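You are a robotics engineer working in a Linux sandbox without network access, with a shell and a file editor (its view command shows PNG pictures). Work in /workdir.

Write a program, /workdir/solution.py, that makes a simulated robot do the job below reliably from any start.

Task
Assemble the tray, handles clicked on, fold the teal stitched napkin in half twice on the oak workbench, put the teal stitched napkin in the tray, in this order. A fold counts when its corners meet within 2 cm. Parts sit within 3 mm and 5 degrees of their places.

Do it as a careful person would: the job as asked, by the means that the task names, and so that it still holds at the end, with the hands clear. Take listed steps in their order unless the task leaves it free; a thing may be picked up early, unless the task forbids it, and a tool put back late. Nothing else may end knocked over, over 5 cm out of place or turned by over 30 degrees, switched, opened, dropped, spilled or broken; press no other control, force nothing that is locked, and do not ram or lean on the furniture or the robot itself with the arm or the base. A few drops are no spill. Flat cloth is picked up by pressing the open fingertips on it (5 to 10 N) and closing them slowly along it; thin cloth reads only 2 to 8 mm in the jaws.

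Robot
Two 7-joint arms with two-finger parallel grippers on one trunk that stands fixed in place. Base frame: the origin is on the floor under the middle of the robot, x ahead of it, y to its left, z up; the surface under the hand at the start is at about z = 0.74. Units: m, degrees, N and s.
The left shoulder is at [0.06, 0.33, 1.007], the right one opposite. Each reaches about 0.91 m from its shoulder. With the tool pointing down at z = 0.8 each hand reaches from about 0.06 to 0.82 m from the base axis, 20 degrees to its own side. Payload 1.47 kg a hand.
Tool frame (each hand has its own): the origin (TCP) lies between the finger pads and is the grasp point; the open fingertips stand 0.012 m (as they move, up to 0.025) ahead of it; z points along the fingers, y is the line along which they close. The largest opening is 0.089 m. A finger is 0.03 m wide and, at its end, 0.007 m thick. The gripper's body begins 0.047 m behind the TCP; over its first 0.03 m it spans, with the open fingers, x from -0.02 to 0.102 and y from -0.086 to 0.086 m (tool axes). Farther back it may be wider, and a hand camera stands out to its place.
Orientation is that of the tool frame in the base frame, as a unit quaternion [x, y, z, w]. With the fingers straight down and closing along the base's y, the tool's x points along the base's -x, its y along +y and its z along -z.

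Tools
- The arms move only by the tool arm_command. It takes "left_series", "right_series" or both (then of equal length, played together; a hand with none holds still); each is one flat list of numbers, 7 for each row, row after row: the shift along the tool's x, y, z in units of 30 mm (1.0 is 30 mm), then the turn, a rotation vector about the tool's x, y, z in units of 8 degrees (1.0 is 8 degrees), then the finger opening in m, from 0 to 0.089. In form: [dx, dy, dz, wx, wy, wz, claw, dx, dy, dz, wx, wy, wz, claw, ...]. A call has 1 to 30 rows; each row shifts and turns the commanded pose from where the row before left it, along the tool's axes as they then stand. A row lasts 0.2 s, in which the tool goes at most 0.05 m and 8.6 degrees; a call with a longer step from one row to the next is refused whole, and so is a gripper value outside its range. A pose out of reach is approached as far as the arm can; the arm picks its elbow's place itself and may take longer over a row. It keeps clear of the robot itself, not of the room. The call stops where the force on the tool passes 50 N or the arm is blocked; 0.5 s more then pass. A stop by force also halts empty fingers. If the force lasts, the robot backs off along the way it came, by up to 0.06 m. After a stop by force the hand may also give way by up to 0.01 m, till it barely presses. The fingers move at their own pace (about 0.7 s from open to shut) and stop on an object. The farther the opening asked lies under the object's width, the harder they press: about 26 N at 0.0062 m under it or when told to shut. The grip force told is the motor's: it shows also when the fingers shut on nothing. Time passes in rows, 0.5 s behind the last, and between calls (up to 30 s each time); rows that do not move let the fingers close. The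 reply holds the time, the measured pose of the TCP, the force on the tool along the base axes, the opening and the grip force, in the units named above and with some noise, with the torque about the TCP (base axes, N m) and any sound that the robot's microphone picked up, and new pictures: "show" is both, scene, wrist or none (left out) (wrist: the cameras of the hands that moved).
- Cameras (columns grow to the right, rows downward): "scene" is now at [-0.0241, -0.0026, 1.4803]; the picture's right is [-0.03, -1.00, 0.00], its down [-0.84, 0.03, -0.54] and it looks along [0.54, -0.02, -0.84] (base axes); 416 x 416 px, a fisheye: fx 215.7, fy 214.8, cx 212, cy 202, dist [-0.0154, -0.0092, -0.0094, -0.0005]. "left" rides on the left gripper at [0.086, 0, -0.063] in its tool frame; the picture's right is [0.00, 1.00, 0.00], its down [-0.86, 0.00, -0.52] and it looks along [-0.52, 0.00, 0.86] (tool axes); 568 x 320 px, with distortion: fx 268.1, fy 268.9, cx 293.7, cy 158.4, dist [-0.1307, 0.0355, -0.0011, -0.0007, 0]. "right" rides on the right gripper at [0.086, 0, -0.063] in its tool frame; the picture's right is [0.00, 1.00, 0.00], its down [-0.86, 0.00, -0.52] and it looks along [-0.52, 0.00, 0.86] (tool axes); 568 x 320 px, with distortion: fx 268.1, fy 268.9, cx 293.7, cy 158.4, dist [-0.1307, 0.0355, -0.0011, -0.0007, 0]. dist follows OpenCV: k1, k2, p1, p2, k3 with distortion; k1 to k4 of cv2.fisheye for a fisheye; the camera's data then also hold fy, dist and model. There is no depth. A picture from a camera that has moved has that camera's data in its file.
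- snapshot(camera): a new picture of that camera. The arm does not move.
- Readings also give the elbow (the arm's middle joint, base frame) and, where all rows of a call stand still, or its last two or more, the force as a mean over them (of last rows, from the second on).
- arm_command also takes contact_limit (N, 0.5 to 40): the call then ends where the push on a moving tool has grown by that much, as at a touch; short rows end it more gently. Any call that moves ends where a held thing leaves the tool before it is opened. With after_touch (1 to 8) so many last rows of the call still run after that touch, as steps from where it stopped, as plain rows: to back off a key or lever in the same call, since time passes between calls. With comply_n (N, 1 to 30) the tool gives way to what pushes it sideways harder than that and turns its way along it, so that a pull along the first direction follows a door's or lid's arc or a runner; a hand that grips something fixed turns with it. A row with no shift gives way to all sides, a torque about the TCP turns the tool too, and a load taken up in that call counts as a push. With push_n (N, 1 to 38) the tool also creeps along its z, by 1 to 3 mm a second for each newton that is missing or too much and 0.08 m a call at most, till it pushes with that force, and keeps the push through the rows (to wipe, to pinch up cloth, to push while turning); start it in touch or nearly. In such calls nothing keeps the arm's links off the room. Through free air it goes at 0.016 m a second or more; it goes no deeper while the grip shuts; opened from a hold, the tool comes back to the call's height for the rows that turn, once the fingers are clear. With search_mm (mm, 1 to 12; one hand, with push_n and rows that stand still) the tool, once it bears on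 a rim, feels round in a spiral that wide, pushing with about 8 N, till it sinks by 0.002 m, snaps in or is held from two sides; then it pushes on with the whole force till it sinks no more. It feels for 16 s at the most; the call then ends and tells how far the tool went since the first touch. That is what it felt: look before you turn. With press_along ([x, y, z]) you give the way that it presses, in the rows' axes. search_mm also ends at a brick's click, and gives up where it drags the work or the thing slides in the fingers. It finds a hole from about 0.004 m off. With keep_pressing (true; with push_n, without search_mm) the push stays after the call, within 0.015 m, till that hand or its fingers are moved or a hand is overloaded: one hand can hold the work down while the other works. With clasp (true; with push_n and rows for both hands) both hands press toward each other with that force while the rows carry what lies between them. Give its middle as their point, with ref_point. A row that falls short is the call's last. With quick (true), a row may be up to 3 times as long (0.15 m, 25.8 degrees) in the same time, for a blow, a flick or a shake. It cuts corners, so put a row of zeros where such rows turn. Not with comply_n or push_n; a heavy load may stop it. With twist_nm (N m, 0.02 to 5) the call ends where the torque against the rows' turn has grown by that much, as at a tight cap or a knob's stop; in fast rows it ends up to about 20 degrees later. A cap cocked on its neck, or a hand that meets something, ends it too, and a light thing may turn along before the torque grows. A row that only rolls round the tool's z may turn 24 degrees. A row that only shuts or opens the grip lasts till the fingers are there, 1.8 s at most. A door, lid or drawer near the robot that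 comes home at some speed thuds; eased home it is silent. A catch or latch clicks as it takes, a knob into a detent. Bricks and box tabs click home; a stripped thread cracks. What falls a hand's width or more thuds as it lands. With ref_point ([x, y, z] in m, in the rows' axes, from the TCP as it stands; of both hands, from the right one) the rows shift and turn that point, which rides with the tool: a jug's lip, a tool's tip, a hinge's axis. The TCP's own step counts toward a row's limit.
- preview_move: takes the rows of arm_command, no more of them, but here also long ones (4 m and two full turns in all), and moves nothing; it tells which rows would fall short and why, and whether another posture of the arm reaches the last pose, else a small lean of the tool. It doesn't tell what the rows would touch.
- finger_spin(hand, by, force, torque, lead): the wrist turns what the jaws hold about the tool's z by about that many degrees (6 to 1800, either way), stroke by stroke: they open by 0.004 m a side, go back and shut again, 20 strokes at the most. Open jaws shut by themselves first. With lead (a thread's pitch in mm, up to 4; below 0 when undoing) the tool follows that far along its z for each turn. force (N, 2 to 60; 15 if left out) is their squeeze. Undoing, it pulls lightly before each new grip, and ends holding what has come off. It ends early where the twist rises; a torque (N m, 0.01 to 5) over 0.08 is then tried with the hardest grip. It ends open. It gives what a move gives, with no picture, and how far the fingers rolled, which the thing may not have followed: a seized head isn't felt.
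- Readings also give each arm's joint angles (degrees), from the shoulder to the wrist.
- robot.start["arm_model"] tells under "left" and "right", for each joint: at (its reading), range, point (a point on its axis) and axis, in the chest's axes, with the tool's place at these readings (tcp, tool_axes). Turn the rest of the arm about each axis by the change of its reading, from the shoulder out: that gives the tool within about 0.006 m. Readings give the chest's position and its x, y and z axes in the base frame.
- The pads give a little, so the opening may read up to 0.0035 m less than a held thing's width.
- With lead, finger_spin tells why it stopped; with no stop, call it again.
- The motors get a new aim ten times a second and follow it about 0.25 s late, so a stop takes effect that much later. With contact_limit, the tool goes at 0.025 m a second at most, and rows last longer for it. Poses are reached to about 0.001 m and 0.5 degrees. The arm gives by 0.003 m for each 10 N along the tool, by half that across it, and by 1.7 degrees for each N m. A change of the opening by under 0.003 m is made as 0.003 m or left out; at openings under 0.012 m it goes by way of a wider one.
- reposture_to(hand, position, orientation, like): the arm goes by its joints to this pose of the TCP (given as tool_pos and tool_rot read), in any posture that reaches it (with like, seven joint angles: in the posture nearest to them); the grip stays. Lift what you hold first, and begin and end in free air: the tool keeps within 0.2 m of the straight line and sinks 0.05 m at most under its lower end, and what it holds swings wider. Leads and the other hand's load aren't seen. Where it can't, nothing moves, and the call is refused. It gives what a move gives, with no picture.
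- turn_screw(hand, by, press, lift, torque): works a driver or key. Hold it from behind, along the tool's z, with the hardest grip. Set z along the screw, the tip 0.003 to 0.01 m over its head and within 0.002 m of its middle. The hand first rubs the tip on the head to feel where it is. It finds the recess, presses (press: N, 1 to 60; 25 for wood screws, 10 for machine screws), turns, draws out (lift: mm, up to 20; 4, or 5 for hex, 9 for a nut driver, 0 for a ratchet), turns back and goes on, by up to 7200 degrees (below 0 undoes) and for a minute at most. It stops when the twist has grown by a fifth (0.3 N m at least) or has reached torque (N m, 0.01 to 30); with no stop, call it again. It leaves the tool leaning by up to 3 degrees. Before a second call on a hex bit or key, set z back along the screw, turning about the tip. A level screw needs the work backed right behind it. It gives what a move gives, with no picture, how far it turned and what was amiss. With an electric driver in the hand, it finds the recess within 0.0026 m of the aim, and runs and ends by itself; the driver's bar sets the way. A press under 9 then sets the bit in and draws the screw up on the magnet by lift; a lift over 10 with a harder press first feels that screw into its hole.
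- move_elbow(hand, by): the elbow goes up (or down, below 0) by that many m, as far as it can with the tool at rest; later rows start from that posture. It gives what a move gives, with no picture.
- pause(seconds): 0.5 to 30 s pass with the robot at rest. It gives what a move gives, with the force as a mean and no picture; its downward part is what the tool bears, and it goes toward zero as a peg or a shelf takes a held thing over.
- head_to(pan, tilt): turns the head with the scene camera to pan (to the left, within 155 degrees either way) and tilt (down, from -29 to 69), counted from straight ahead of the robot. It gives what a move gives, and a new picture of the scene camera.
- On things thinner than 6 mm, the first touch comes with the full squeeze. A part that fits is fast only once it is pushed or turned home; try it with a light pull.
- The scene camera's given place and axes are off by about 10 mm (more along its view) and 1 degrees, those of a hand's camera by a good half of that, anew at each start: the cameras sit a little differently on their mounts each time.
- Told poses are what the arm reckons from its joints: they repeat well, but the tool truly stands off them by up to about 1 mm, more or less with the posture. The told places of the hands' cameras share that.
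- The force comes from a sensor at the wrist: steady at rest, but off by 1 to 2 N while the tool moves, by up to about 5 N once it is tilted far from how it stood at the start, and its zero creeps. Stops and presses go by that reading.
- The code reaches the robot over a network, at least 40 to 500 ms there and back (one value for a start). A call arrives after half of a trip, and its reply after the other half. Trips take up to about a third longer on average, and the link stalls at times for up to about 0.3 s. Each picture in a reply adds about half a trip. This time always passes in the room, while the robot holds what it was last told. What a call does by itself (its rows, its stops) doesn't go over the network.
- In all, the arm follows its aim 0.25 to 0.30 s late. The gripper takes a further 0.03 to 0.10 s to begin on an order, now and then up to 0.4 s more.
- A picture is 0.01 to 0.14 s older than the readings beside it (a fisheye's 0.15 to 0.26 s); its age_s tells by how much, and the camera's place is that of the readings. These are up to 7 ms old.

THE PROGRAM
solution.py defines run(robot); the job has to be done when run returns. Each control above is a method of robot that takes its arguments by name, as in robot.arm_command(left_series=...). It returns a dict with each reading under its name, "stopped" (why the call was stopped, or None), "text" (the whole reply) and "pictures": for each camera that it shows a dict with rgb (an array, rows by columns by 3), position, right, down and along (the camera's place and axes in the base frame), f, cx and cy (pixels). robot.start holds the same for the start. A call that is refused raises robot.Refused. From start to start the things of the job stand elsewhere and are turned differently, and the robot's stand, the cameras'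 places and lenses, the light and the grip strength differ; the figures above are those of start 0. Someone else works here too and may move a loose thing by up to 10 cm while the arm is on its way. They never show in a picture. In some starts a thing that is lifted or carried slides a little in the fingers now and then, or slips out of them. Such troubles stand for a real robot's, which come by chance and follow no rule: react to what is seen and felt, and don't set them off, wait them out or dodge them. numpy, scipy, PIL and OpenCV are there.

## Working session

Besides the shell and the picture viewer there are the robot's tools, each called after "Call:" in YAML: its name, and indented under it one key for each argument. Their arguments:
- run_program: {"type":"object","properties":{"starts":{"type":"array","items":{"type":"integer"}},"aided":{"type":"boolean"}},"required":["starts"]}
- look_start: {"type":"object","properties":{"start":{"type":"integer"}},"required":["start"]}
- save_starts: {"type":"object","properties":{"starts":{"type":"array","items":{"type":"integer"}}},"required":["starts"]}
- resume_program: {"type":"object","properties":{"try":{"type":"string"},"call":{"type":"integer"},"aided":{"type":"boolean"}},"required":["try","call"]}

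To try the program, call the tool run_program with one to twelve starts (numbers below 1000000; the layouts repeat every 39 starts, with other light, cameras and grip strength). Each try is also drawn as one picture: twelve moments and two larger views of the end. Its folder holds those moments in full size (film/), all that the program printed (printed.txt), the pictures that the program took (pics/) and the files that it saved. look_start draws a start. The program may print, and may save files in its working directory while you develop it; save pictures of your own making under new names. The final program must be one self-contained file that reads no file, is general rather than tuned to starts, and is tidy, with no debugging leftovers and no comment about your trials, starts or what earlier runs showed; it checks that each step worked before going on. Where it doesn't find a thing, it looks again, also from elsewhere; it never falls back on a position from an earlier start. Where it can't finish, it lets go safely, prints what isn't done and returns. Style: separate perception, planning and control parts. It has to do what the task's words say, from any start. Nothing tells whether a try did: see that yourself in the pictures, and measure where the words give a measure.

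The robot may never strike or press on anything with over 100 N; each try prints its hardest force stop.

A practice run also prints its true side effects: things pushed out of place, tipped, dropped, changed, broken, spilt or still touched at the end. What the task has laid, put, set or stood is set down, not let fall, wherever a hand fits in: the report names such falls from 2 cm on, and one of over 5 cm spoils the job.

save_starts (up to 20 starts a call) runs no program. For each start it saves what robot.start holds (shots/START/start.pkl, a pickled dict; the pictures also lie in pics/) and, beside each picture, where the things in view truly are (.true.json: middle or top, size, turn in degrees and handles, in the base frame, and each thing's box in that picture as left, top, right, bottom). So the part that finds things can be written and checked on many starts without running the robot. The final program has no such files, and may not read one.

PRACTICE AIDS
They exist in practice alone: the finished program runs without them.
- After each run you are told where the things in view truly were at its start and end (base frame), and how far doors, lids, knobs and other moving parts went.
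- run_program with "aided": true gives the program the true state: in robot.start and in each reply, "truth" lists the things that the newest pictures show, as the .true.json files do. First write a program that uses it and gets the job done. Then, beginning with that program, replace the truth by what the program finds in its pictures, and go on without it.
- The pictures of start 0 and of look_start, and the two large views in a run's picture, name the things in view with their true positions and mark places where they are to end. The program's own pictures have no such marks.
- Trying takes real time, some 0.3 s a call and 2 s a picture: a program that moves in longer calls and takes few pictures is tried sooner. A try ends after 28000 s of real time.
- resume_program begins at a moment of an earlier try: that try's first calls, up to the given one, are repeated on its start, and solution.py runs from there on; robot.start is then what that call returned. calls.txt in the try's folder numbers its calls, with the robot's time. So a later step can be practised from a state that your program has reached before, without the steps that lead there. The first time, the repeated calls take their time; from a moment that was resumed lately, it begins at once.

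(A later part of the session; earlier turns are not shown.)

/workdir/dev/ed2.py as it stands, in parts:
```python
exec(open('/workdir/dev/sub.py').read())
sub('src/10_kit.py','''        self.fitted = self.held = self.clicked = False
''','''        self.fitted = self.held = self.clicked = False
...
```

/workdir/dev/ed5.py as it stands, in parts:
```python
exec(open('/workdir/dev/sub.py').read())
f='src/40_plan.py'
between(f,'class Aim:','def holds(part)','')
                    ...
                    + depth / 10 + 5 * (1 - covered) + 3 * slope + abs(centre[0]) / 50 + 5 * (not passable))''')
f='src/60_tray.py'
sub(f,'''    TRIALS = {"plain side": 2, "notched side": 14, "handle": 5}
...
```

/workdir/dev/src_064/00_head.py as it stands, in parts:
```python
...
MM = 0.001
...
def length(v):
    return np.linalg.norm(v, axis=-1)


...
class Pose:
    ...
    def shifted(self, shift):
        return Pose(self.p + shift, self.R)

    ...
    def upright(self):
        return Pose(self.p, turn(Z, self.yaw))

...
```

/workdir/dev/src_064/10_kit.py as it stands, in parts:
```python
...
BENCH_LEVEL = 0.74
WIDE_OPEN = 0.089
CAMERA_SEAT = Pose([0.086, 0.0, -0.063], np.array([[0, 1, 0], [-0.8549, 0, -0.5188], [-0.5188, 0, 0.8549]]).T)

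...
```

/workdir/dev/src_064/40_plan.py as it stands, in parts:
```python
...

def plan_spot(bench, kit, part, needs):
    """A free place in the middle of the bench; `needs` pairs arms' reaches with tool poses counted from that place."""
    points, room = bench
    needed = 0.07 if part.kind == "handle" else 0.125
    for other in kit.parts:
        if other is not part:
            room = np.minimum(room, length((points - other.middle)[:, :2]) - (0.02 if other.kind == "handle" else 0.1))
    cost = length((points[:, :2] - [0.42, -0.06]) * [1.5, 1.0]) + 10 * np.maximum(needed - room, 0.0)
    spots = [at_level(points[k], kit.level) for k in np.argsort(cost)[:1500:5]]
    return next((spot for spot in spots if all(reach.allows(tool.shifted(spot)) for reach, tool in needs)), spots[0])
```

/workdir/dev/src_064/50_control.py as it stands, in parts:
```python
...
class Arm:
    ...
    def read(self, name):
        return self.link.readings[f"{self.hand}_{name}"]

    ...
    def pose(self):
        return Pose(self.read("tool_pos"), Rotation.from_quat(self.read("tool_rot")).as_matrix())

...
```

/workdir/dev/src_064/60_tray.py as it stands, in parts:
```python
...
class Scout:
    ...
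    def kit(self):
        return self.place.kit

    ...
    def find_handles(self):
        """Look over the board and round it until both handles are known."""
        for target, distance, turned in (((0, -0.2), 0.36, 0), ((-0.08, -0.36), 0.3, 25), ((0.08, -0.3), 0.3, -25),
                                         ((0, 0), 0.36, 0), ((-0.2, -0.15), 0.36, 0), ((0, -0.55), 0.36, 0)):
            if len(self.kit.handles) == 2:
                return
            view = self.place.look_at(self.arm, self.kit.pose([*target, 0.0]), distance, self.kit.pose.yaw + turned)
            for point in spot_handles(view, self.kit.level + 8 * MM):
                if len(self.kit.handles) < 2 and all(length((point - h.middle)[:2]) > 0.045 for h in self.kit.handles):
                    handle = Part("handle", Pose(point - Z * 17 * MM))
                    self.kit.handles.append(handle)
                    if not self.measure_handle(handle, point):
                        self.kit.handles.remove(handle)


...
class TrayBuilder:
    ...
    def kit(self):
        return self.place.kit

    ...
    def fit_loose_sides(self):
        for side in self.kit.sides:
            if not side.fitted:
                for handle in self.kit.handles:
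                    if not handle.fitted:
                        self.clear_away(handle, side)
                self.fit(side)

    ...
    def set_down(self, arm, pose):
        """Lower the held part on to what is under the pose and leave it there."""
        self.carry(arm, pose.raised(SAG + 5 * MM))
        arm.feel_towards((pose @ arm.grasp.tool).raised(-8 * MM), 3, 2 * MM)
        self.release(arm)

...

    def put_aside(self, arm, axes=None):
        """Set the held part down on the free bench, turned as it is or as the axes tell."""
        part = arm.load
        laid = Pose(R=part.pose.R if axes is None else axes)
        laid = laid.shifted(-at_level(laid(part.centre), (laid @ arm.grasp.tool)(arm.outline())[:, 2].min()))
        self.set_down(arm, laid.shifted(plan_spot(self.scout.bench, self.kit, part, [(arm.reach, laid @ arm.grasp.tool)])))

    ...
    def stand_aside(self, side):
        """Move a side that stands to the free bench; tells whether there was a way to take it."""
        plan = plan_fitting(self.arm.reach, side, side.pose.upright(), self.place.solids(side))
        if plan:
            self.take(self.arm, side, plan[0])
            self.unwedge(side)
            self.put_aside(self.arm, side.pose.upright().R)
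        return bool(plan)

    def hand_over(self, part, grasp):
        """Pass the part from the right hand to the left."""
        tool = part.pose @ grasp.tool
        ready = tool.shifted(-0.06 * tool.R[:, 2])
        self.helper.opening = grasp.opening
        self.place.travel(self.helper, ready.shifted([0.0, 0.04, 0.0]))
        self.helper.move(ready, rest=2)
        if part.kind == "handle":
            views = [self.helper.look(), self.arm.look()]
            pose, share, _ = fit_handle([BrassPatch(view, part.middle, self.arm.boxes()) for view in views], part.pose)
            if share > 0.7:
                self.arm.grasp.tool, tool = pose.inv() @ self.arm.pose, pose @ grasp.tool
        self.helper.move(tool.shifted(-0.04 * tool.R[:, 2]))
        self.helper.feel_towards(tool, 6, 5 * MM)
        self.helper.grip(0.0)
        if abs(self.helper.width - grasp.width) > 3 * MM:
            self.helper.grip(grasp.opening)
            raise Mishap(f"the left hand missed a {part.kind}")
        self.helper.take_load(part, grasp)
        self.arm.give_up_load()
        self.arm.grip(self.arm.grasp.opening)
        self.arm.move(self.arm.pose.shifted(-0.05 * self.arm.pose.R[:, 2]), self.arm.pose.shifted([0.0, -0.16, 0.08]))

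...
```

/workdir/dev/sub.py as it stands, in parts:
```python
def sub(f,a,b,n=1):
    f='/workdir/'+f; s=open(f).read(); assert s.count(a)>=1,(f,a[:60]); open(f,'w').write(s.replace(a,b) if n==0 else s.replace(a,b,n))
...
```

```bash
cd /workdir && cp -r src dev/src_072 && python3 - <<'E'
exec(open('dev/sub.py').read())
f='src/60_tray.py'
sub(f,"all(length((point - h.middle)[:2]) > 0.045 for h in self.kit.handles)","all(length((point - h.middle)[:2]) > 0.025 for h in self.kit.handles)")
sub(f,"""            if not side.fitted:
                for handle in self.kit.handles:""","""            if not side.fitted:
                self.scout.find_handles()
                for handle in self.kit.handles:""")
sub(f,"if abs(self.helper.width - grasp.width) > 3 * MM:","if not -3 * MM < self.helper.width - grasp.width < 5 * MM:")
sub(f,"""    def put_aside(self, arm, axes=None):
        \"\"\"Set the held part down on the free bench, turned as it is or as the axes tell.\"\"\"""","""    def put_aside(self, arm, axes=None, near=MID_BENCH):
        \"\"\"Set the held part down on the free bench, turned as it is or as the axes tell.\"\"\"""")
sub(f,"""        self.set_down(arm, laid.shifted(plan_spot(self.scout.bench, self.kit, part, [(arm.reach, laid @ arm.grasp.tool)])))""",
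"""        spot = plan_spot(self.scout.bench, self.kit, part, [(arm.reach, laid @ arm.grasp.tool)], near)
        self.set_down(arm, laid.shifted(spot))""")
sub(f,"""            self.put_aside(self.arm, side.pose.upright().R)
        return bool(plan)""","""            self.put_aside(self.arm, side.pose.upright().R, RIGHT_BENCH)
        return bool(plan)""")
f='src/40_plan.py'
sub(f,'''def plan_spot(bench, kit, part, needs):
    """A free place in the middle of the bench; `needs` pairs arms' reaches with tool poses counted from that place."""''','''def plan_spot(bench, kit, part, needs, near=MID_BENCH):
    """A free place on the bench near a given one; `needs` pairs arms' reaches with tool poses counted from that place."""''')
sub(f,"(points[:, :2] - [0.42, -0.06])","(points[:, :2] - near)")
f='src/10_kit.py'
sub(f,"WIDE_OPEN = 0.089\n","MID_BENCH, RIGHT_BENCH = (0.42, -0.06), (0.44, -0.32)  # where both hands reach, and out of the left one's way\nWIDE_OPEN = 0.089\n")
E
dev/build.sh; cat src/00_head.py | head -40; cat dev/fin.sh; cat src/50_control.py
```

```text
"""Assemble the napkin tray, click its handles on, fold the napkin twice and lay it in the tray.

Lengths are in metres and angles in degrees; the outlines of parts are listed in millimetres.
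"""
import functools
import itertools

import cv2
import numpy as np
from scipy.ndimage import map_coordinates
from scipy.optimize import least_squares
from scipy.spatial.transform import Rotation

MM = 0.001
X, Y, Z = np.eye(3)
RANDOM = np.random.default_rng(0)


class Failed(Exception):
    """The job cannot go on."""


class Mishap(Exception):
    """One attempt at a step went wrong; the step may be tried again."""


# ======================================================================================
# Geometry
# ======================================================================================
def length(v):
    return np.linalg.norm(v, axis=-1)


def unit(v):
    return np.asarray(v, float) / np.maximum(length(v), 1e-12)[..., None]


def rotation(vector):
    return cv2.Rodrigues(np.asarray(vector, float))[0]

#!/bin/bash
# fin.sh NNN : one block per start of a full run
for d in /workdir/runs/$1_start*; do python3 - $d <<'P'
import sys,re
d=sys.argv[1]; R=[l.rstrip() for l in open(d+'/log.txt')]
out=[]
for l in R:
    m=re.match(r'\[(\d+) \d+\] (.*)',l)
    if not m: continue
    n,t=m.groups(); t=t.replace(', ',',')
    if t.startswith(('Mishap','Stopped','CRASH','While')): out.append(f"[{n}]"+t.replace('Mishap: ','')[:80])
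    elif t.startswith('ODD') and 'snap' not in t: out.append(f"[{n}]"+t[4:40])
    elif t.startswith('PINCH'): out.append(t[6:])
    elif t.startswith('RESULT2'): out.append('B'+t.split()[1])
    elif t.startswith('RESULT3'): out.append('T'+t[8:])
    elif t.startswith('Done'): out.append('DONE')
    elif t.startswith('< find_side'): out.append(f"[{n}]fs"+t[18:22])
    elif t.startswith(('< plan_push','< stand_aside','< reseat')): out.append(f"[{n}]"+t.split()[1])
print(d.split('start')[1]+':',' '.join(out))
P
done


# ======================================================================================
# Control
# ======================================================================================
SAG = 0.02  # how far a held part may slide down in the fingers unnoticed


class Link:
    """The robot's controls, and what it last told."""

    def __init__(self, robot):
        self.robot, self.readings, self.arms, self.heard = robot, dict(robot.start), [], ""

    def call(self, control, **arguments):
        try:
            reply = getattr(self.robot, control)(**arguments)
        except self.robot.Refused as refusal:
            raise Mishap(f"{control} was refused: {refusal}") from None
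        self.readings.update(reply)
        self.heard = reply.get("heard", "")
        for arm in self.arms:
            arm.follow_load(reply["stopped"] or "")
        return reply

    def play(self, rows_of, **options):
        """Run each hand's rows, all together. Tells whether they ended at a touch."""
        count = len(next(iter(rows_of.values())))
        for first in range(0, count, 30):
            series = {f"{arm.hand}_series": np.ravel(rows[first:first + 30]).tolist() for arm, rows in rows_of.items()}
            reply = self.call("arm_command", **series, **options)
            stopped = reply["stopped"] or ""
            if "as much as was asked" in stopped:
                return True
            if stopped:
                raise Mishap(stopped)
        return False

    def move(self, goals_of, step=0.045, rest=0, tries=1, **options):
        """Take each hand through its goals, in step with the other; tells whether that ended at a touch."""
        paths = {arm: [arm.pose] for arm in goals_of}
        for goals in zip(*goals_of.values()):
            count = max(len(arm.reach.between(paths[arm][-1], goal, step)) for arm, goal in zip(paths, goals))
            for arm, goal in zip(paths, goals):
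                paths[arm] += arm.reach.between(paths[arm][-1], goal, step, count)
        touched = self.play({arm: arm.rows(path) + arm.still(rest) for arm, path in paths.items()}, **options)
        if touched or "push_n" in options or all(arm.is_at(path[-1]) for arm, path in paths.items()):
            return touched
        if not tries:
            raise FellShort("the arm fell short of a pose")
        return self.move({arm: path[-1:] for arm, path in paths.items()}, step, rest, tries - 1, **options)


class FellShort(Mishap):
    pass


class Arm:
    """One arm with its gripper and its camera."""

    def __init__(self, link, hand):
        self.link, self.hand = link, hand
        self.reach, self.lens = Reach(link.readings, hand), Lens()
        self.opening = min(WIDE_OPEN, self.width)
        self.load = self.grasp = None
        link.arms.append(self)

    def read(self, name):
        return self.link.readings[f"{self.hand}_{name}"]

    @property
    def pose(self):
        return Pose(self.read("tool_pos"), Rotation.from_quat(self.read("tool_rot")).as_matrix())

    @property
    def force(self):
        return np.array(self.read("force"))

    @property
    def width(self):
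        return self.read("grip_width")

    @property
    def is_wound_up(self):
        return abs(self.read("joint angles")[2]) > 60

    def is_at(self, goal):
        return length(goal.p - self.pose.p) < 0.012 and length(rotation_vector(goal.R @ self.pose.R.T)) < 0.06

    def boxes(self):
        return finger_boxes(self.pose, self.width) + body_boxes(self.pose)

    def outline(self, sag=0.0):
        """Points on the gripper and on the part that it holds, were that to slide down by `sag`, in the tool frame."""
        points = gripper_outline(round(max(self.opening, self.width), 3))
        if not self.load:
            return points
        held = self.grasp.tool.inv()(self.load.outline)
        return np.r_[points, held, held - sag * self.pose.R[2]]

    def take_load(self, part, grasp):
        self.load, self.grasp, part.held = part, grasp, True

    def give_up_load(self):
        part, self.load = self.load, None
        part.held = any(arm.load is part for arm in self.link.arms)

    def follow_load(self, stopped):
        """Keep the held part's pose up to date, and notice when it is gone."""
        if self.load:
            part = self.load
            part.pose = self.pose @ self.grasp.tool.inv()
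            if "left the tool" in stopped or self.width < self.grasp.width / 2:
                self.give_up_load()
                if not part.held:
                    part.pose = part.pose.raised(BENCH_LEVEL + 0.015 - part.middle[2])
                raise Mishap(f"a {part.kind} slipped out of the fingers")

    def rows(self, path):
        changes = [a.inv() @ b for a, b in zip(path, path[1:])]
        return [[*(change.p / 0.03), *(np.degrees(rotation_vector(change.R)) / 8.0), self.opening] for change in changes]

    def still(self, count):
        return [[0.0] * 6 + [self.opening]] * count

    def move(self, *goals, **options):
        return self.link.move({self: goals}, **options)

    def line_up(self, goal):
        """Go to the goal and take out what is left of the error across the bench."""
        for _ in range(3):
            self.move(goal, step=0.012, rest=2)
            if np.abs(goal.p - self.pose.p)[:2].max() < 0.55 * MM:
                break

    def feel_towards(self, goal, force, step=3 * MM):
        """Go slowly towards the goal; tells whether the tool touched something on the way."""
        return self.move(goal, step=step, contact_limit=force)

    def press_down(self, force, *goals, rest=4, step=0.5 * MM):
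        """Push straight down with the force, while sliding through the goals if there are any."""
        self.move(*goals, step=step, rest=rest, push_n=force, press_along=(self.pose.R.T @ -Z).tolist())

    def grip(self, opening):
        self.opening = float(np.clip(opening, 0.0, WIDE_OPEN))
        self.link.play({self: self.still(1)})

    def reposture(self, goal):
        """Go to the pose with the elbow up and the wrist in the middle of its range."""
        like = np.clip(self.reach.angles(goal), *self.reach.limits.T)
        self.link.call("reposture_to", hand=self.hand, position=goal.p.tolist(),
                       orientation=Rotation.from_matrix(goal.R).as_quat().tolist(), like=like.tolist())

    def look(self):
        picture = self.link.call("snapshot", camera=self.hand)["pictures"][self.hand]
        return View(picture, self.lens, self.width)


class Workplace:
    """Both arms and the head at the bench, with what is known to stand on it."""

    def __init__(self, robot):
        self.link = Link(robot)
        self.left, self.right = Arm(self.link, "left"), Arm(self.link, "right")
        self.head_lens, self.kit = Lens(), None

    def other(self, arm):
        return self.right if arm is self.left else self.left

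    def solids(self, without=None):
        return self.kit.solids(without) if self.kit else []

    def parking(self, arm):
        return Pose([0.48, 0.52 * np.sign(arm.reach.shoulder[1]), BENCH_LEVEL + 0.24], tool_axes(0))

    def park(self, arm):
        self.travel(arm, self.parking(arm))

    def travel(self, arm, goal, rest=0):
        """Go to the goal clear of everything."""
        solids = self.solids(arm.load) + self.other(arm).boxes()
        if not arm.load and arm.is_wound_up:
            self.unwind(arm)
        try:
            arm.move(*plan_route(arm.reach, arm.pose, goal, arm.outline(SAG), solids), rest=rest)
        except FellShort:
            if arm.load:
                raise
            self.unwind(arm)
            arm.move(*plan_route(arm.reach, arm.pose, goal, arm.outline(), solids), rest=rest)

    def unwind(self, arm):
        """Rise into free air and bring the elbow back up."""
        high = Pose(at_level(arm.pose.p, max(arm.pose.p[2], BENCH_LEVEL + 0.2)), arm.pose.R)
        try:
            arm.move(high)
        except FellShort:
            pass
        outward = at_level(arm.pose.p - arm.reach.shoulder, 0.0)
        above = arm.reach.shoulder + unit(outward) * np.clip(length(outward), 0.4, 0.6)
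        try:
            arm.reposture(Pose(at_level(above, high.p[2]), tool_axes(heading(outward))))
        except Mishap:
            arm.reposture(self.parking(arm))

    def look_at(self, arm, target, distance, facing=None, slant=0.0, aside=0.0):
        facing = heading(target - arm.reach.shoulder) if facing is None else facing
        arm.opening = arm.opening if arm.load else WIDE_OPEN
        pose = plan_view(arm.reach, arm.outline(SAG), self.solids(arm.load), target, distance, facing, slant, aside)
        self.travel(arm, pose, rest=2)
        return arm.look()

    def look_twice(self, arm, target, distance, facing=None, slant=0.0):
        """Two views of the target, from its left and its right."""
        return [self.look_at(arm, target, distance, facing, slant, way * 0.27 * distance) for way in (-1, 1)]

    def overview(self, pan=0.0, tilt=55.0):
        self.link.call("head_to", pan=pan, tilt=tilt)
        self.link.call("pause", seconds=0.5)
        return View(self.link.call("snapshot", camera="scene")["pictures"]["scene"], self.head_lens)
```

Call:
run_program:
  starts: [2000,2001,2002,2003,2004,2005,2006,2007,2008,2009,2010,2011]

```text
start 2000: the program ran to its end; ended at 833 s after 434 calls; force stops 0; side effects: none; picture: runs/073_start2000/film.png
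truly, at the start (base frame, m): notched tray side middle [0.638, -0.12, 0.767], turned 0.0 degrees; plain tray side middle [0.638, -0.166, 0.763], turned 0.0 degrees; notched tray side middle [0.638, -0.212, 0.767], turned 0.0 degrees; plain tray side middle [0.638, -0.258, 0.763], turned 0.0 degrees; brass handle middle [0.76, -0.385, 0.744], turned 28.0 degrees; brass handle middle [0.546, -0.341, 0.75], turned -95.0 degrees; teal stitched napkin middle [0.658, 0.312, 0.741], its own corners [[0.801, 0.205, 0.741], [0.769, 0.447, 0.742], [0.523, 0.416, 0.741], [0.556, 0.174, 0.743]], 100% lying open; oak workbench top [0.648, -0.29, 0.74], turned -90.0 degrees; tray top [0.638, 0.025, 0.754], turned -90.0 degrees; napkin tray middle [0.638, 0.025, 0.75], turned -90.0 degrees; tray parts board middle [0.638, -0.11, 0.751], turned -90.0 degrees
truly, at the end (base frame, m): notched tray side middle [0.64, 0.107, 0.771], turned 0.0 degrees; plain tray side middle [0.723, 0.024, 0.767], turned 90.0 degrees; notched tray side middle [0.64, -0.059, 0.771], turned 0.0 degrees; plain tray side middle [0.556, 0.024, 0.767], turned -90.0 degrees; brass handle middle [0.64, -0.06, 0.792], turned -180.0 degrees; brass handle middle [0.64, 0.107, 0.792], turned 180.0 degrees; teal stitched napkin middle [0.64, 0.026, 0.76], its own corners [[0.59, -0.035, 0.756], [0.584, -0.031, 0.762], [0.585, -0.039, 0.76], [0.584, -0.03, 0.758]], 27% lying open; oak workbench top [0.648, -0.29, 0.74], turned -90.0 degrees; tray top [0.639, 0.025, 0.754], turned -90.0 degrees
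Mishap: a plain side slipped out of the fingers.
Mishap: the left hand missed a plain side.
Done: the tray is assembled and the folded napkin lies in it.

start 2001: the program ran to its end; ended at 758 s after 359 calls; force stops 0; side effects: none; picture: runs/073_start2001/film.png
truly, at the start (base frame, m): notched tray side middle [0.688, -0.27, 0.767], turned 0.0 degrees; plain tray side middle [0.688, -0.316, 0.763], turned 0.0 degrees; notched tray side middle [0.688, -0.362, 0.767], turned 0.0 degrees; plain tray side middle [0.688, -0.408, 0.763], turned 0.0 degrees; brass handle middle [0.745, -0.5, 0.75], turned -105.0 degrees; brass handle middle [0.567, -0.49, 0.748], turned 24.0 degrees; teal stitched napkin middle [0.642, 0.208, 0.741], its own corners [[0.715, 0.045, 0.741], [0.803, 0.273, 0.742], [0.574, 0.364, 0.741], [0.486, 0.137, 0.743]], 100% lying open; oak workbench top [0.698, -0.44, 0.74], turned -90.0 degrees; tray top [0.688, -0.125, 0.754], turned -90.0 degrees
truly, at the end (base frame, m): plain tray side middle [0.773, -0.122, 0.767], turned 90.0 degrees; notched tray side middle [0.69, -0.206, 0.771], turned 0.0 degrees; plain tray side middle [0.606, -0.122, 0.767], turned 90.0 degrees; teal stitched napkin middle [0.69, -0.123, 0.759], its own corners [[0.637, -0.184, 0.755], [0.634, -0.178, 0.764], [0.635, -0.186, 0.761], [0.631, -0.176, 0.759]], 27% lying open; oak workbench top [0.698, -0.44, 0.74], turned -90.0 degrees; tray top [0.69, -0.124, 0.754], turned -90.0 degrees; tray parts board middle [0.689, -0.259, 0.751], turned -90.0 degrees
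Done: the tray is assembled and the folded napkin lies in it.

start 2002: the program ran to its end; ended at 629 s after 325 calls; force stops 0; side effects: none; picture: runs/073_start2002/film.png
truly, at the start (base frame, m): notched tray side middle [0.588, -0.22, 0.767], turned 0.0 degrees; plain tray side middle [0.588, -0.266, 0.763], turned 0.0 degrees; notched tray side middle [0.588, -0.312, 0.767], turned 0.0 degrees; plain tray side middle [0.588, -0.358, 0.763], turned 0.0 degrees; brass handle middle [0.758, -0.283, 0.744], turned -58.0 degrees; brass handle middle [0.502, -0.395, 0.75], turned -167.0 degrees; teal stitched napkin middle [0.577, 0.235, 0.741], its own corners [[0.739, 0.159, 0.741], [0.658, 0.389, 0.742], [0.424, 0.31, 0.741], [0.505, 0.079, 0.743]], 100% lying open; oak workbench top [0.598, -0.39, 0.74], turned -90.0 degrees; tray top [0.588, -0.075, 0.754], turned -90.0 degrees; tray parts board middle [0.588, -0.21, 0.751], turned -90.0 degrees; napkin tray middle [0.588, -0.075, 0.75], turned -90.0 degrees
truly, at the end (base frame, m): notched tray side middle [0.59, 0.009, 0.771], turned 0.0 degrees; plain tray side middle [0.673, -0.074, 0.767], turned 90.0 degrees; notched tray side middle [0.59, -0.158, 0.771], turned 0.0 degrees; plain tray side middle [0.506, -0.074, 0.767], turned 90.0 degrees; teal stitched napkin middle [0.588, -0.076, 0.759], its own corners [[0.533, -0.131, 0.757], [0.531, -0.126, 0.762], [0.53, -0.133, 0.76], [0.526, -0.124, 0.758]], 27% lying open; oak workbench top [0.598, -0.39, 0.74], turned -90.0 degrees; tray top [0.589, -0.074, 0.754], turned -90.0 degrees; tray parts board middle [0.589, -0.21, 0.751], turned -90.0 degrees; reel stand leaflet middle [0.856, 0.73, 1.133], turned -90.0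 degrees
Done: the tray is assembled and the folded napkin lies in it.

start 2003: the program ran to its end; ended at 790 s after 423 calls; force stops 0; side effects: none; picture: runs/073_start2003/film.png
truly, at the start (base frame, m): notched tray side middle [0.688, -0.27, 0.767], turned 0.0 degrees; plain tray side middle [0.688, -0.316, 0.763], turned 0.0 degrees; notched tray side middle [0.688, -0.362, 0.767], turned 0.0 degrees; plain tray side middle [0.688, -0.408, 0.763], turned 0.0 degrees; brass handle middle [0.722, -0.49, 0.75], turned 109.0 degrees; brass handle middle [0.666, -0.491, 0.75], turned 20.0 degrees; teal stitched napkin middle [0.674, 0.175, 0.741], its own corners [[0.836, 0.099, 0.741], [0.755, 0.329, 0.742], [0.521, 0.25, 0.741], [0.602, 0.019, 0.743]], 100% lying open; oak workbench top [0.698, -0.44, 0.74], turned -90.0 degrees; tray top [0.688, -0.125, 0.754], turned -90.0 degrees
truly, at the end (base frame, m): plain tray side middle [0.773, -0.124, 0.767], turned 90.0 degrees; notched tray side middle [0.69, -0.207, 0.771], turned 0.0 degrees; plain tray side middle [0.606, -0.124, 0.767], turned 90.0 degrees; teal stitched napkin middle [0.69, -0.122, 0.759], its own corners [[0.639, -0.18, 0.755], [0.631, -0.178, 0.761], [0.634, -0.186, 0.758], [0.631, -0.174, 0.756]], 27% lying open; oak workbench top [0.698, -0.44, 0.74], turned -90.0 degrees; tray top [0.689, -0.125, 0.754], turned -90.0 degrees; tray parts board middle [0.689, -0.26, 0.751], turned -90.0 degrees
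Mishap: the tray was not felt under the held part.
Mishap: a plain side slipped out of the fingers.
Mishap: a handle slipped out of the fingers.
Mishap: a handle slipped out of the fingers.
Done: the tray is assembled and the folded napkin lies in it.

start 2004: the program ran to its end; ended at 680 s after 365 calls; force stops 0; side effects: none; picture: runs/073_start2004/film.png
truly, at the start (base frame, m): notched tray side middle [0.688, -0.22, 0.767], turned 0.0 degrees; plain tray side middle [0.688, -0.266, 0.763], turned 0.0 degrees; notched tray side middle [0.688, -0.312, 0.767], turned 0.0 degrees; plain tray side middle [0.688, -0.358, 0.763], turned 0.0 degrees; brass handle middle [0.775, -0.421, 0.75], turned 64.0 degrees; brass handle middle [0.573, -0.417, 0.749], turned 170.0 degrees; teal stitched napkin middle [0.639, 0.217, 0.741], its own corners [[0.785, 0.112, 0.741], [0.746, 0.353, 0.742], [0.502, 0.317, 0.741], [0.54, 0.076, 0.743]], 100% lying open; oak workbench top [0.698, -0.39, 0.74], turned -90.0 degrees; tray top [0.688, -0.075, 0.754], turned -90.0 degrees; napkin tray middle [0.688, -0.075, 0.75], turned -90.0 degrees
truly, at the end (base frame, m): notched tray side middle [0.69, 0.008, 0.771], turned 0.0 degrees; plain tray side middle [0.773, -0.076, 0.767], turned 90.0 degrees; notched tray side middle [0.69, -0.159, 0.771], turned 0.0 degrees; plain tray side middle [0.606, -0.076, 0.767], turned 90.0 degrees; teal stitched napkin middle [0.689, -0.073, 0.758], its own corners [[0.632, -0.13, 0.757], [0.625, -0.116, 0.76], [0.627, -0.127, 0.762], [0.627, -0.123, 0.758]], 26% lying open; oak workbench top [0.698, -0.39, 0.74], turned -90.0 degrees; tray top [0.689, -0.075, 0.754], turned -90.0 degrees; tray parts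 board middle [0.689, -0.209, 0.751], turned -90.0 degrees
Mishap: the fingers missed a handle.
Done: the tray is assembled and the folded napkin lies in it.

start 2005: the program ran to its end; ended at 648 s after 361 calls; force stops 0; side effects: none; picture: runs/073_start2005/film.png
truly, at the start (base frame, m): notched tray side middle [0.688, -0.27, 0.767], turned 0.0 degrees; plain tray side middle [0.688, -0.316, 0.763], turned 0.0 degrees; notched tray side middle [0.688, -0.362, 0.767], turned 0.0 degrees; plain tray side middle [0.688, -0.408, 0.763], turned 0.0 degrees; brass handle middle [0.762, -0.495, 0.75], turned -5.0 degrees; brass handle middle [0.583, -0.503, 0.75], turned -127.0 degrees; teal stitched napkin middle [0.745, 0.173, 0.741], its own corners [[0.827, 0.014, 0.741], [0.903, 0.246, 0.742], [0.669, 0.325, 0.741], [0.593, 0.093, 0.743]], 100% lying open; oak workbench top [0.698, -0.44, 0.74], turned -90.0 degrees; tray top [0.688, -0.125, 0.754], turned -90.0 degrees; tray parts board middle [0.688, -0.26, 0.751], turned -90.0 degrees; napkin tray middle [0.688, -0.125, 0.75], turned -90.0 degrees
truly, at the end (base frame, m): plain tray side middle [0.773, -0.124, 0.767], turned 90.0 degrees; notched tray side middle [0.69, -0.207, 0.771], turned 0.0 degrees; plain tray side middle [0.606, -0.123, 0.767], turned 90.0 degrees; teal stitched napkin middle [0.685, -0.12, 0.76], its own corners [[0.622, -0.134, 0.755], [0.623, -0.17, 0.761], [0.618, -0.174, 0.757], [0.622, -0.138, 0.756]], 27% lying open; oak workbench top [0.698, -0.44, 0.74], turned -90.0 degrees; tray top [0.689, -0.124, 0.754], turned -90.0 degrees; tray parts board middle [0.689, -0.26, 0.751], turned -90.0 degrees
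Mishap: a layer of the napkin stayed behind.
Done: the tray is assembled and the folded napkin lies in it.

start 2006: the program ran to its end; ended at 570 s after 331 calls; force stops 0; side effects: none; picture: runs/073_start2006/film.png
truly, at the start (base frame, m): notched tray side middle [0.638, -0.12, 0.767], turned 0.0 degrees; plain tray side middle [0.638, -0.166, 0.763], turned 0.0 degrees; notched tray side middle [0.638, -0.212, 0.767], turned 0.0 degrees; plain tray side middle [0.638, -0.258, 0.763], turned 0.0 degrees; brass handle middle [0.724, -0.347, 0.75], turned -95.0 degrees; brass handle middle [0.549, -0.373, 0.748], turned -100.0 degrees; teal stitched napkin middle [0.645, 0.323, 0.741], its own corners [[0.758, 0.183, 0.741], [0.786, 0.426, 0.742], [0.54, 0.457, 0.741], [0.513, 0.214, 0.743]], 100% lying open; oak workbench top [0.648, -0.29, 0.74], turned -90.0 degrees; tray top [0.638, 0.025, 0.754], turned -90.0 degrees; tray parts board middle [0.638, -0.11, 0.751], turned -90.0 degrees; napkin tray middle [0.638, 0.025, 0.75], turned -90.0 degrees
truly, at the end (base frame, m): notched tray side middle [0.64, 0.111, 0.771], turned 0.0 degrees; plain tray side middle [0.723, 0.027, 0.767], turned 90.0 degrees; notched tray side middle [0.64, -0.056, 0.771], turned 0.0 degrees; plain tray side middle [0.556, 0.028, 0.767], turned 90.0 degrees; brass handle middle [0.64, -0.056, 0.792], turned 180.0 degrees; brass handle middle [0.64, 0.111, 0.792], turned 180.0 degrees; teal stitched napkin middle [0.638, 0.033, 0.761], its own corners [[0.579, 0.032, 0.755], [0.567, -0.011, 0.755], [0.569, 0.001, 0.755], [0.586, -0.01, 0.755]], 25% lying open; oak workbench top [0.648, -0.29, 0.74], turned -90.0 degrees; tray top [0.639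, 0.027, 0.754], turned -90.0 degrees
Done: the tray is assembled and the folded napkin lies in it.

start 2007: the program ran to its end; ended at 681 s after 375 calls; force stops 0; side effects: none; picture: runs/073_start2007/film.png
truly, at the start (base frame, m): notched tray side middle [0.688, -0.27, 0.767], turned 0.0 degrees; plain tray side middle [0.688, -0.316, 0.763], turned 0.0 degrees; notched tray side middle [0.688, -0.362, 0.767], turned 0.0 degrees; plain tray side middle [0.688, -0.408, 0.763], turned 0.0 degrees; brass handle middle [0.751, -0.511, 0.75], turned -48.0 degrees; brass handle middle [0.69, -0.47, 0.75], turned -42.0 degrees; teal stitched napkin middle [0.652, 0.189, 0.741], its own corners [[0.82, 0.129, 0.741], [0.717, 0.35, 0.742], [0.492, 0.248, 0.741], [0.595, 0.027, 0.743]], 100% lying open; oak workbench top [0.698, -0.44, 0.74], turned -90.0 degrees; tray top [0.688, -0.125, 0.754], turned -90.0 degrees
truly, at the end (base frame, m): notched tray side middle [0.69, -0.042, 0.771], turned 0.0 degrees; plain tray side middle [0.773, -0.125, 0.767], turned 90.0 degrees; notched tray side middle [0.69, -0.208, 0.771], turned 0.0 degrees; plain tray side middle [0.607, -0.125, 0.767], turned 90.0 degrees; teal stitched napkin middle [0.691, -0.123, 0.759], its own corners [[0.633, -0.183, 0.756], [0.636, -0.176, 0.762], [0.635, -0.184, 0.761], [0.627, -0.175, 0.759]], 26% lying open; oak workbench top [0.698, -0.44, 0.74], turned -90.0 degrees; tray top [0.69, -0.125, 0.754], turned -90.0 degrees; tray parts board middle [0.689, -0.259, 0.751], turned -90.0 degrees
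Done: the tray is assembled and the folded napkin lies in it.

start 2008: the program ran to its end; ended at 685 s after 337 calls; force stops 0; side effects: none; picture: runs/073_start2008/film.png
truly, at the start (base frame, m): notched tray side middle [0.588, -0.17, 0.767], turned 0.0 degrees; plain tray side middle [0.588, -0.216, 0.763], turned 0.0 degrees; notched tray side middle [0.588, -0.262, 0.767], turned 0.0 degrees; plain tray side middle [0.588, -0.308, 0.763], turned 0.0 degrees; brass handle middle [0.742, -0.368, 0.744], turned -120.0 degrees; brass handle middle [0.47, -0.368, 0.749], turned -149.0 degrees; teal stitched napkin middle [0.633, 0.275, 0.741], its own corners [[0.797, 0.204, 0.741], [0.709, 0.431, 0.742], [0.478, 0.345, 0.741], [0.566, 0.117, 0.743]], 100% lying open; oak workbench top [0.598, -0.34, 0.74], turned -90.0 degrees; tray top [0.588, -0.025, 0.754], turned -90.0 degrees; tray parts board middle [0.588, -0.16, 0.751], turned -90.0 degrees; napkin tray middle [0.588, -0.025, 0.75], turned -90.0 degrees
truly, at the end (base frame, m): notched tray side middle [0.59, 0.059, 0.771], turned 0.0 degrees; plain tray side middle [0.673, -0.024, 0.767], turned 90.0 degrees; notched tray side middle [0.59, -0.107, 0.771], turned 0.0 degrees; plain tray side middle [0.506, -0.024, 0.767], turned 90.0 degrees; teal stitched napkin middle [0.591, -0.025, 0.759], its own corners [[0.539, -0.085, 0.759], [0.531, -0.077, 0.763], [0.535, -0.085, 0.762], [0.531, -0.076, 0.759]], 26% lying open; oak workbench top [0.598, -0.34, 0.74], turned -90.0 degrees; tray top [0.589, -0.024, 0.754], turned -90.0 degrees; tray parts board middle [0.589, -0.159, 0.751], turned -90.0 degrees
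Done: the tray is assembled and the folded napkin lies in it.

start 2009: the program ran to its end; ended at 741 s after 366 calls; force stops 0; side effects: none; picture: runs/073_start2009/film.png
truly, at the start (base frame, m): notched tray side middle [0.638, -0.12, 0.767], turned 0.0 degrees; plain tray side middle [0.638, -0.166, 0.763], turned 0.0 degrees; notched tray side middle [0.638, -0.212, 0.767], turned 0.0 degrees; plain tray side middle [0.638, -0.258, 0.763], turned 0.0 degrees; brass handle middle [0.694, -0.431, 0.744], turned -99.0 degrees; brass handle middle [0.588, -0.45, 0.744], turned 109.0 degrees; teal stitched napkin middle [0.661, 0.367, 0.741], its own corners [[0.796, 0.249, 0.741], [0.781, 0.492, 0.742], [0.535, 0.48, 0.741], [0.549, 0.237, 0.743]], 100% lying open; oak workbench top [0.648, -0.29, 0.74], turned -90.0 degrees; tray top [0.638, 0.025, 0.754], turned -90.0 degrees; napkin tray middle [0.638, 0.025, 0.75], turned -90.0 degrees
truly, at the end (base frame, m): notched tray side middle [0.64, 0.11, 0.771], turned 0.0 degrees; plain tray side middle [0.723, 0.026, 0.767], turned 90.0 degrees; notched tray side middle [0.64, -0.057, 0.771], turned 0.0 degrees; plain tray side middle [0.556, 0.027, 0.767], turned 90.0 degrees; brass handle middle [0.64, -0.057, 0.792], turned 180.0 degrees; brass handle middle [0.64, 0.11, 0.792], turned 0.0 degrees; teal stitched napkin middle [0.641, 0.024, 0.758], its own corners [[0.587, -0.034, 0.758], [0.581, -0.026, 0.762], [0.583, -0.035, 0.762], [0.578, -0.025, 0.758]], 27% lying open; oak workbench top [0.648, -0.29, 0.74], turned -90.0 degrees; tray top [0.639, 0.026, 0.754], turned -90.0 degrees
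Mishap: a handle slipped out of the fingers.
Mishap: a layer of the napkin stayed behind.
Done: the tray is assembled and the folded napkin lies in it.

start 2010: the program ran to its end; ended at 686 s after 353 calls; force stops 0; side effects: none; picture: runs/073_start2010/film.png
truly, at the start (base frame, m): notched tray side middle [0.688, -0.17, 0.767], turned 0.0 degrees; plain tray side middle [0.688, -0.216, 0.763], turned 0.0 degrees; notched tray side middle [0.688, -0.262, 0.767], turned 0.0 degrees; plain tray side middle [0.688, -0.308, 0.763], turned 0.0 degrees; brass handle middle [0.732, -0.42, 0.749], turned -106.0 degrees; brass handle middle [0.591, -0.423, 0.748], turned 76.0 degrees; teal stitched napkin middle [0.736, 0.253, 0.741], its own corners [[0.879, 0.145, 0.741], [0.846, 0.387, 0.742], [0.601, 0.356, 0.741], [0.634, 0.114, 0.743]], 100% lying open; oak workbench top [0.698, -0.34, 0.74], turned -90.0 degrees; tray top [0.688, -0.025, 0.754], turned -90.0 degrees
truly, at the end (base frame, m): notched tray side middle [0.69, 0.059, 0.771], turned 0.0 degrees; plain tray side middle [0.773, -0.025, 0.767], turned 90.0 degrees; notched tray side middle [0.69, -0.108, 0.771], turned 0.0 degrees; plain tray side middle [0.606, -0.025, 0.767], turned 90.0 degrees; teal stitched napkin middle [0.693, -0.023, 0.759], its own corners [[0.636, -0.082, 0.756], [0.633, -0.075, 0.762], [0.634, -0.083, 0.761], [0.63, -0.074, 0.759]], 26% lying open; oak workbench top [0.698, -0.34, 0.74], turned -90.0 degrees; tray top [0.689, -0.024, 0.754], turned -90.0 degrees
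Done: the tray is assembled and the folded napkin lies in it.

start 2011: the program ran to its end; ended at 800 s after 415 calls; force stops 0; side effects: none; picture: runs/073_start2011/film.png
truly, at the start (base frame, m): notched tray side middle [0.588, -0.32, 0.767], turned 0.0 degrees; plain tray side middle [0.588, -0.366, 0.763], turned 0.0 degrees; notched tray side middle [0.588, -0.412, 0.767], turned 0.0 degrees; plain tray side middle [0.588, -0.458, 0.763], turned 0.0 degrees; brass handle middle [0.666, -0.487, 0.75], turned -1.0 degrees; brass handle middle [0.491, -0.508, 0.75], turned -82.0 degrees; teal stitched napkin middle [0.551, 0.112, 0.741], its own corners [[0.685, -0.008, 0.741], [0.673, 0.236, 0.742], [0.426, 0.227, 0.741], [0.438, -0.017, 0.743]], 100% lying open; oak workbench top [0.598, -0.49, 0.74], turned -90.0 degrees; tray top [0.588, -0.175, 0.754], turned -90.0 degrees; tray parts board middle [0.588, -0.31, 0.751], turned -90.0 degrees; napkin tray middle [0.588, -0.175, 0.75], turned -90.0 degrees
truly, at the end (base frame, m): notched tray side middle [0.59, -0.089, 0.771], turned 0.0 degrees; plain tray side middle [0.673, -0.173, 0.767], turned -90.0 degrees; notched tray side middle [0.59, -0.256, 0.771], turned 0.0 degrees; plain tray side middle [0.506, -0.173, 0.767], turned 90.0 degrees; brass handle middle [0.59, -0.255, 0.792], turned 180.0 degrees; teal stitched napkin middle [0.591, -0.172, 0.759], its own corners [[0.536, -0.229, 0.757], [0.532, -0.222, 0.761], [0.535, -0.236, 0.76], [0.527, -0.219, 0.758]], 27% lying open; oak workbench top [0.598, -0.49, 0.74], turned -90.0 degrees; tray top [0.589, -0.174, 0.754], turned -90.0 degrees; tray parts board middle [0.589, -0.31, 0.751], turned -90.0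 degrees; reel stand leaflet middle [0.856, 0.63, 1.133], turned -90.0 degrees; napkin tray middle [0.589, -0.174, 0.75], turned -90.0 degrees; sample book leaflet middle [0.856, 0.63, 0.833], turned -90.0 degrees
Mishap: a plain side slipped out of the fingers.
Mishap: the tray was not felt under the held part.
Done: the tray is assembled and the folded napkin lies in it.
```

View /workdir/runs/073_start2005/film.png

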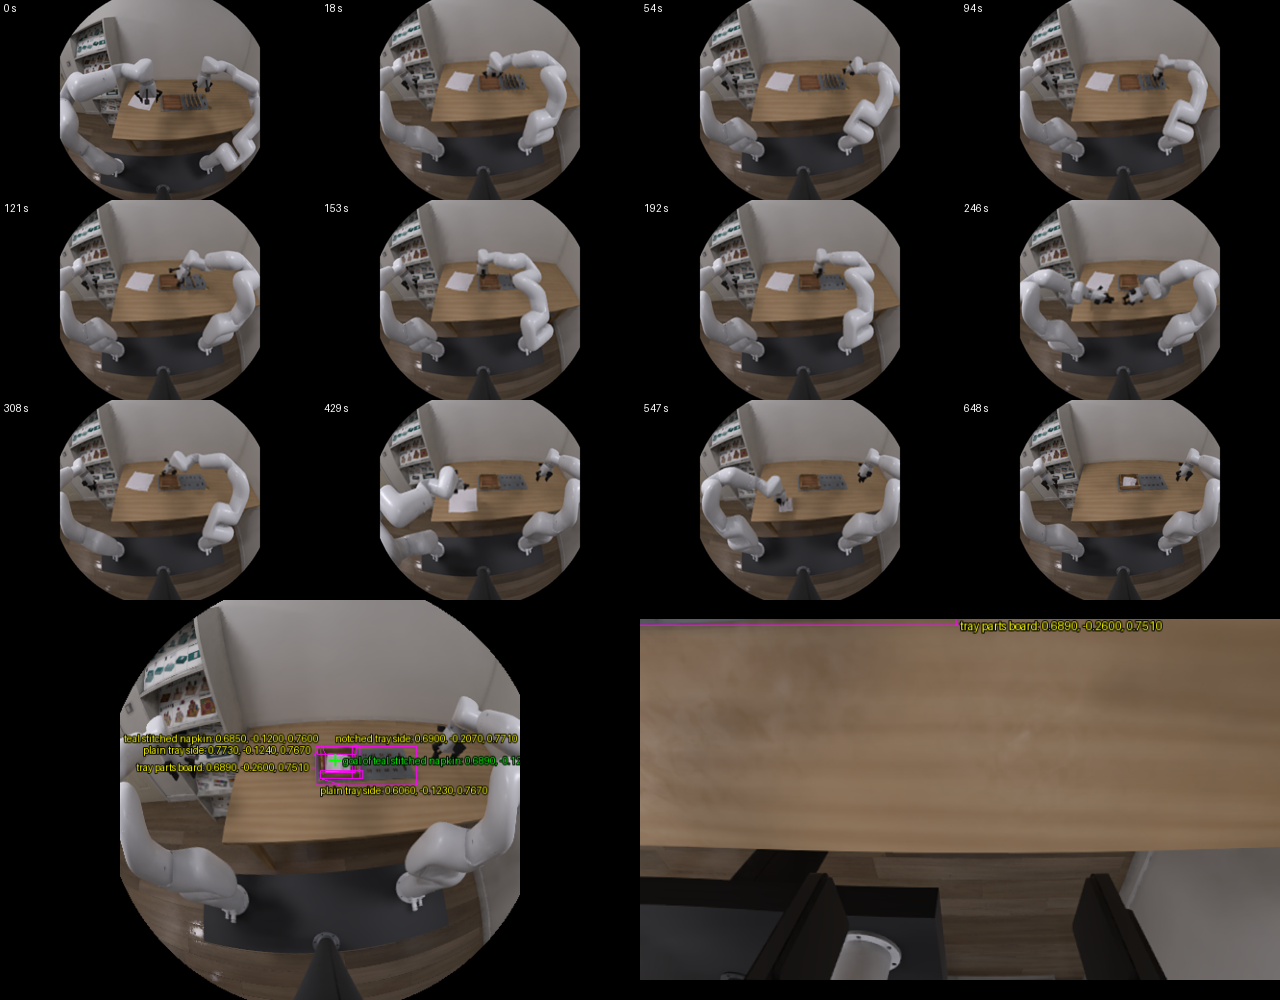

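```bash
cd /workdir; ls runs/073_start2005 runs/073_start2005/pics | tail -40; ls runs/073_start2006/pics | tail -22; cat dev/sq2.py; tail -75 runs/073_start2006/calls.txt | cut -c1-150
```

```text
317_left.json
317_left.png
325_left.json
325_left.png
327_left.json
327_left.png
334_left.json
334_left.png
340_left.json
340_left.png
349_left.json
349_left.png
357_left.json
357_left.png
366_left.json
366_left.png
369_right.json
369_right.png
371_right.json
371_right.png
373_right.json
373_right.png
376_left.json
376_left.png
379_right.json
379_right.png
385_right.json
385_right.png
394_right.json
394_right.png
396_right.json
396_right.png
398_right.json
398_right.png
400_right.json
400_right.png
402_right.json
402_right.png
404_right.json
404_right.png
339_right.json
339_right.png
341_right.json
341_right.png
344_left.json
344_left.png
347_left.json
347_left.png
353_left.json
353_left.png
362_right.json
362_right.png
365_right.json
365_right.png
367_right.json
367_right.png
369_right.json
369_right.png
371_right.json
371_right.png
373_right.json
373_right.png
import sys,glob,cv2,numpy as np,os
d=sys.argv[1]; ims=[]
for k in sys.argv[2:]:
    f=glob.glob(f'/workdir/runs/{d}/pics/{int(k):03d}_*.png')[0]; im=cv2.imread(f); im=cv2.resize(im,(568,320))[:,70:498]; im=np.clip(im*(215/np.percentile(im,95)),0,255).astype(np.uint8)
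    cv2.putText(im,k,(2,14),0,0.5,(0,255,0),1); ims.append(im)
while len(ims)%3: ims.append(ims[0]*0)
cv2.imwrite('/workdir/dev/v.png',np.vstack([np.hstack(ims[r:r+3]) for r in range(0,len(ims),3)]))
257 449.7 s arm_command
258 449.7 s snapshot
259 450.8 s arm_command
260 452.4 s arm_command
261 457.0 s arm_command
262 460.6 s arm_command
263 460.7 s snapshot
264 463.1 s arm_command
265 464.7 s arm_command
266 466.7 s arm_command
267 468.3 s arm_command
268 470.2 s arm_command
269 470.3 s snapshot
270 472.3 s arm_command
271 473.1 s arm_command
272 474.7 s arm_command
273 478.1 s arm_command
274 478.9 s arm_command
275 479.7 s arm_command
276 481.5 s arm_command
277 481.6 s snapshot
278 484.2 s arm_command
279 485.0 s arm_command
280 486.6 s arm_command
281 490.0 s arm_command
282 490.8 s arm_command
283 491.6 s arm_command
284 493.4 s arm_command
285 493.4 s snapshot
286 495.3 s arm_command
287 496.2 s arm_command
288 497.8 s arm_command
289 501.2 s arm_command
290 502.0 s arm_command
291 502.8 s arm_command
292 504.8 s arm_command
293 504.9 s snapshot
294 507.3 s arm_command
295 510.5 s arm_command
296 510.5 s snapshot
297 512.4 s arm_command
298 512.5 s snapshot
299 514.1 s arm_command
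300 514.2 s snapshot
301 517.5 s arm_command
302 520.1 s arm_command
303 520.1 s snapshot
304 521.0 s arm_command
305 522.8 s arm_command
306 522.9 s snapshot
307 523.9 s arm_command
308 525.5 s arm_command
309 531.1 s arm_command
310 536.9 s arm_command
311 537.0 s snapshot
312 539.2 s arm_command
313 542.2 s arm_command
314 543.8 s arm_command
315 548.8 s arm_command
316 550.4 s arm_command
317 551.5 s arm_command
318 554.5 s arm_command
319 557.7 s arm_command
320 557.8 s snapshot
321 559.6 s arm_command
322 559.7 s snapshot
323 561.3 s arm_command
324 561.4 s snapshot
325 562.8 s arm_command
326 562.9 s snapshot
327 564.7 s arm_command
328 564.8 s snapshot
329 566.4 s arm_command
330 566.5 s snapshot
331 569.5 s arm_command
```

```bash
cd /workdir && ls runs/073_start2005/pics | grep png | tail -30 | tr '\n' ' '; echo; ls runs/073_start2006/pics | grep png | tail -24 | tr '\n' ' '; python3 dev/sq2.py 073_start2005 334 340 349 366 376 379 385 398 404
```

```text
273_right.png 279_left.png 281_left.png 283_left.png 292_left.png 294_left.png 296_left.png 298_right.png 309_left.png 311_left.png 317_left.png 325_left.png 327_left.png 334_left.png 340_left.png 349_left.png 357_left.png 366_left.png 369_right.png 371_right.png 373_right.png 376_left.png 379_right.png 385_right.png 394_right.png 396_right.png 398_right.png 400_right.png 402_right.png 404_right.png 
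268_left.png 277_left.png 279_left.png 281_left.png 283_right.png 294_left.png 297_left.png 302_left.png 308_left.png 317_left.png 325_left.png 334_left.png 337_right.png 339_right.png 341_right.png 344_left.png 347_left.png 353_left.png 362_right.png 365_right.png 367_right.png 369_right.png 371_right.png 373_right.png 
```

View /workdir/dev/v.png

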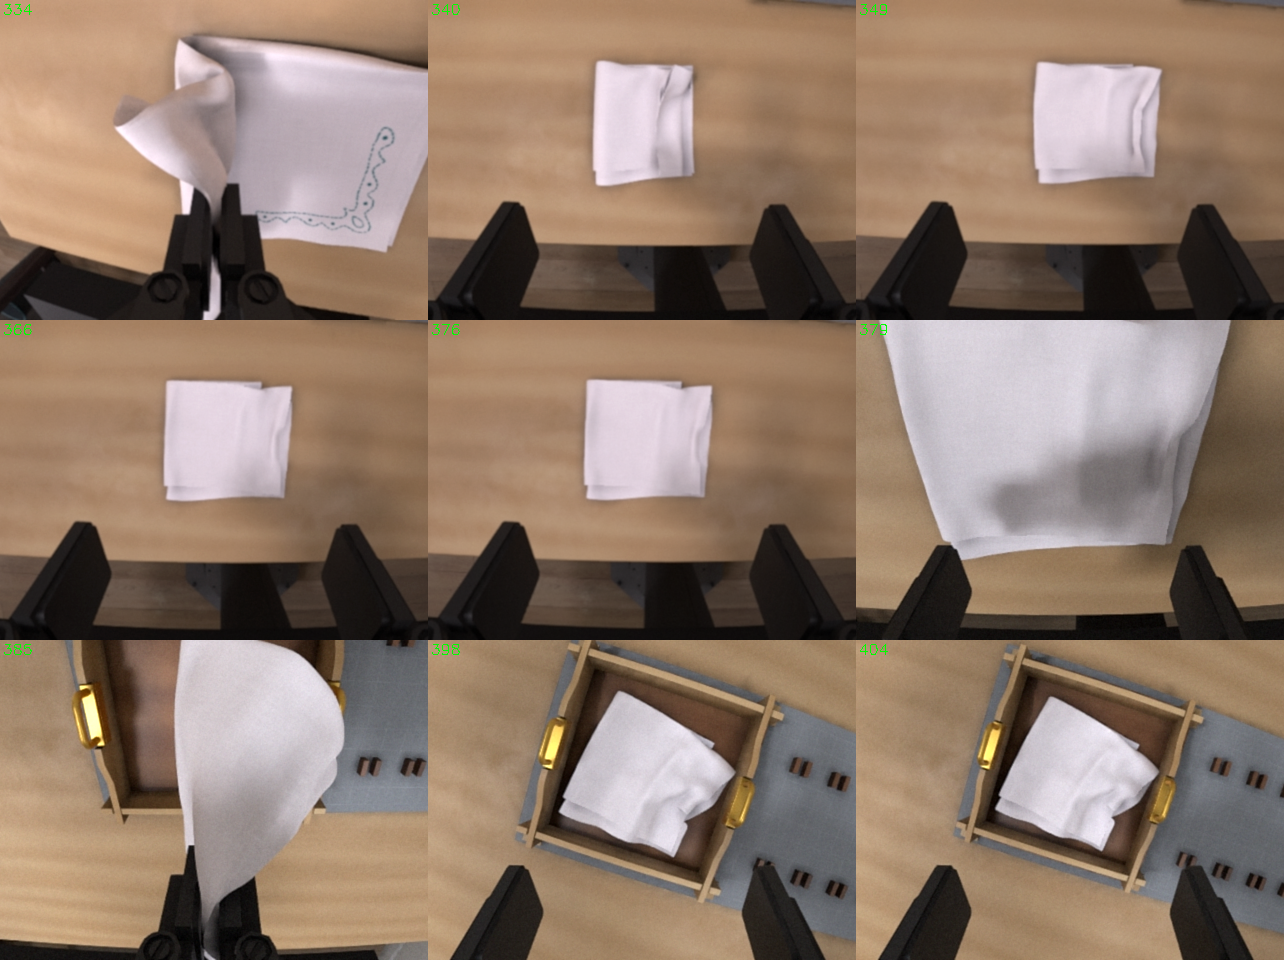

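```bash
cd /workdir && python3 dev/sq2.py 073_start2006 294 302 308 317 334 347 353 367 373
```

```text
(no output)
```

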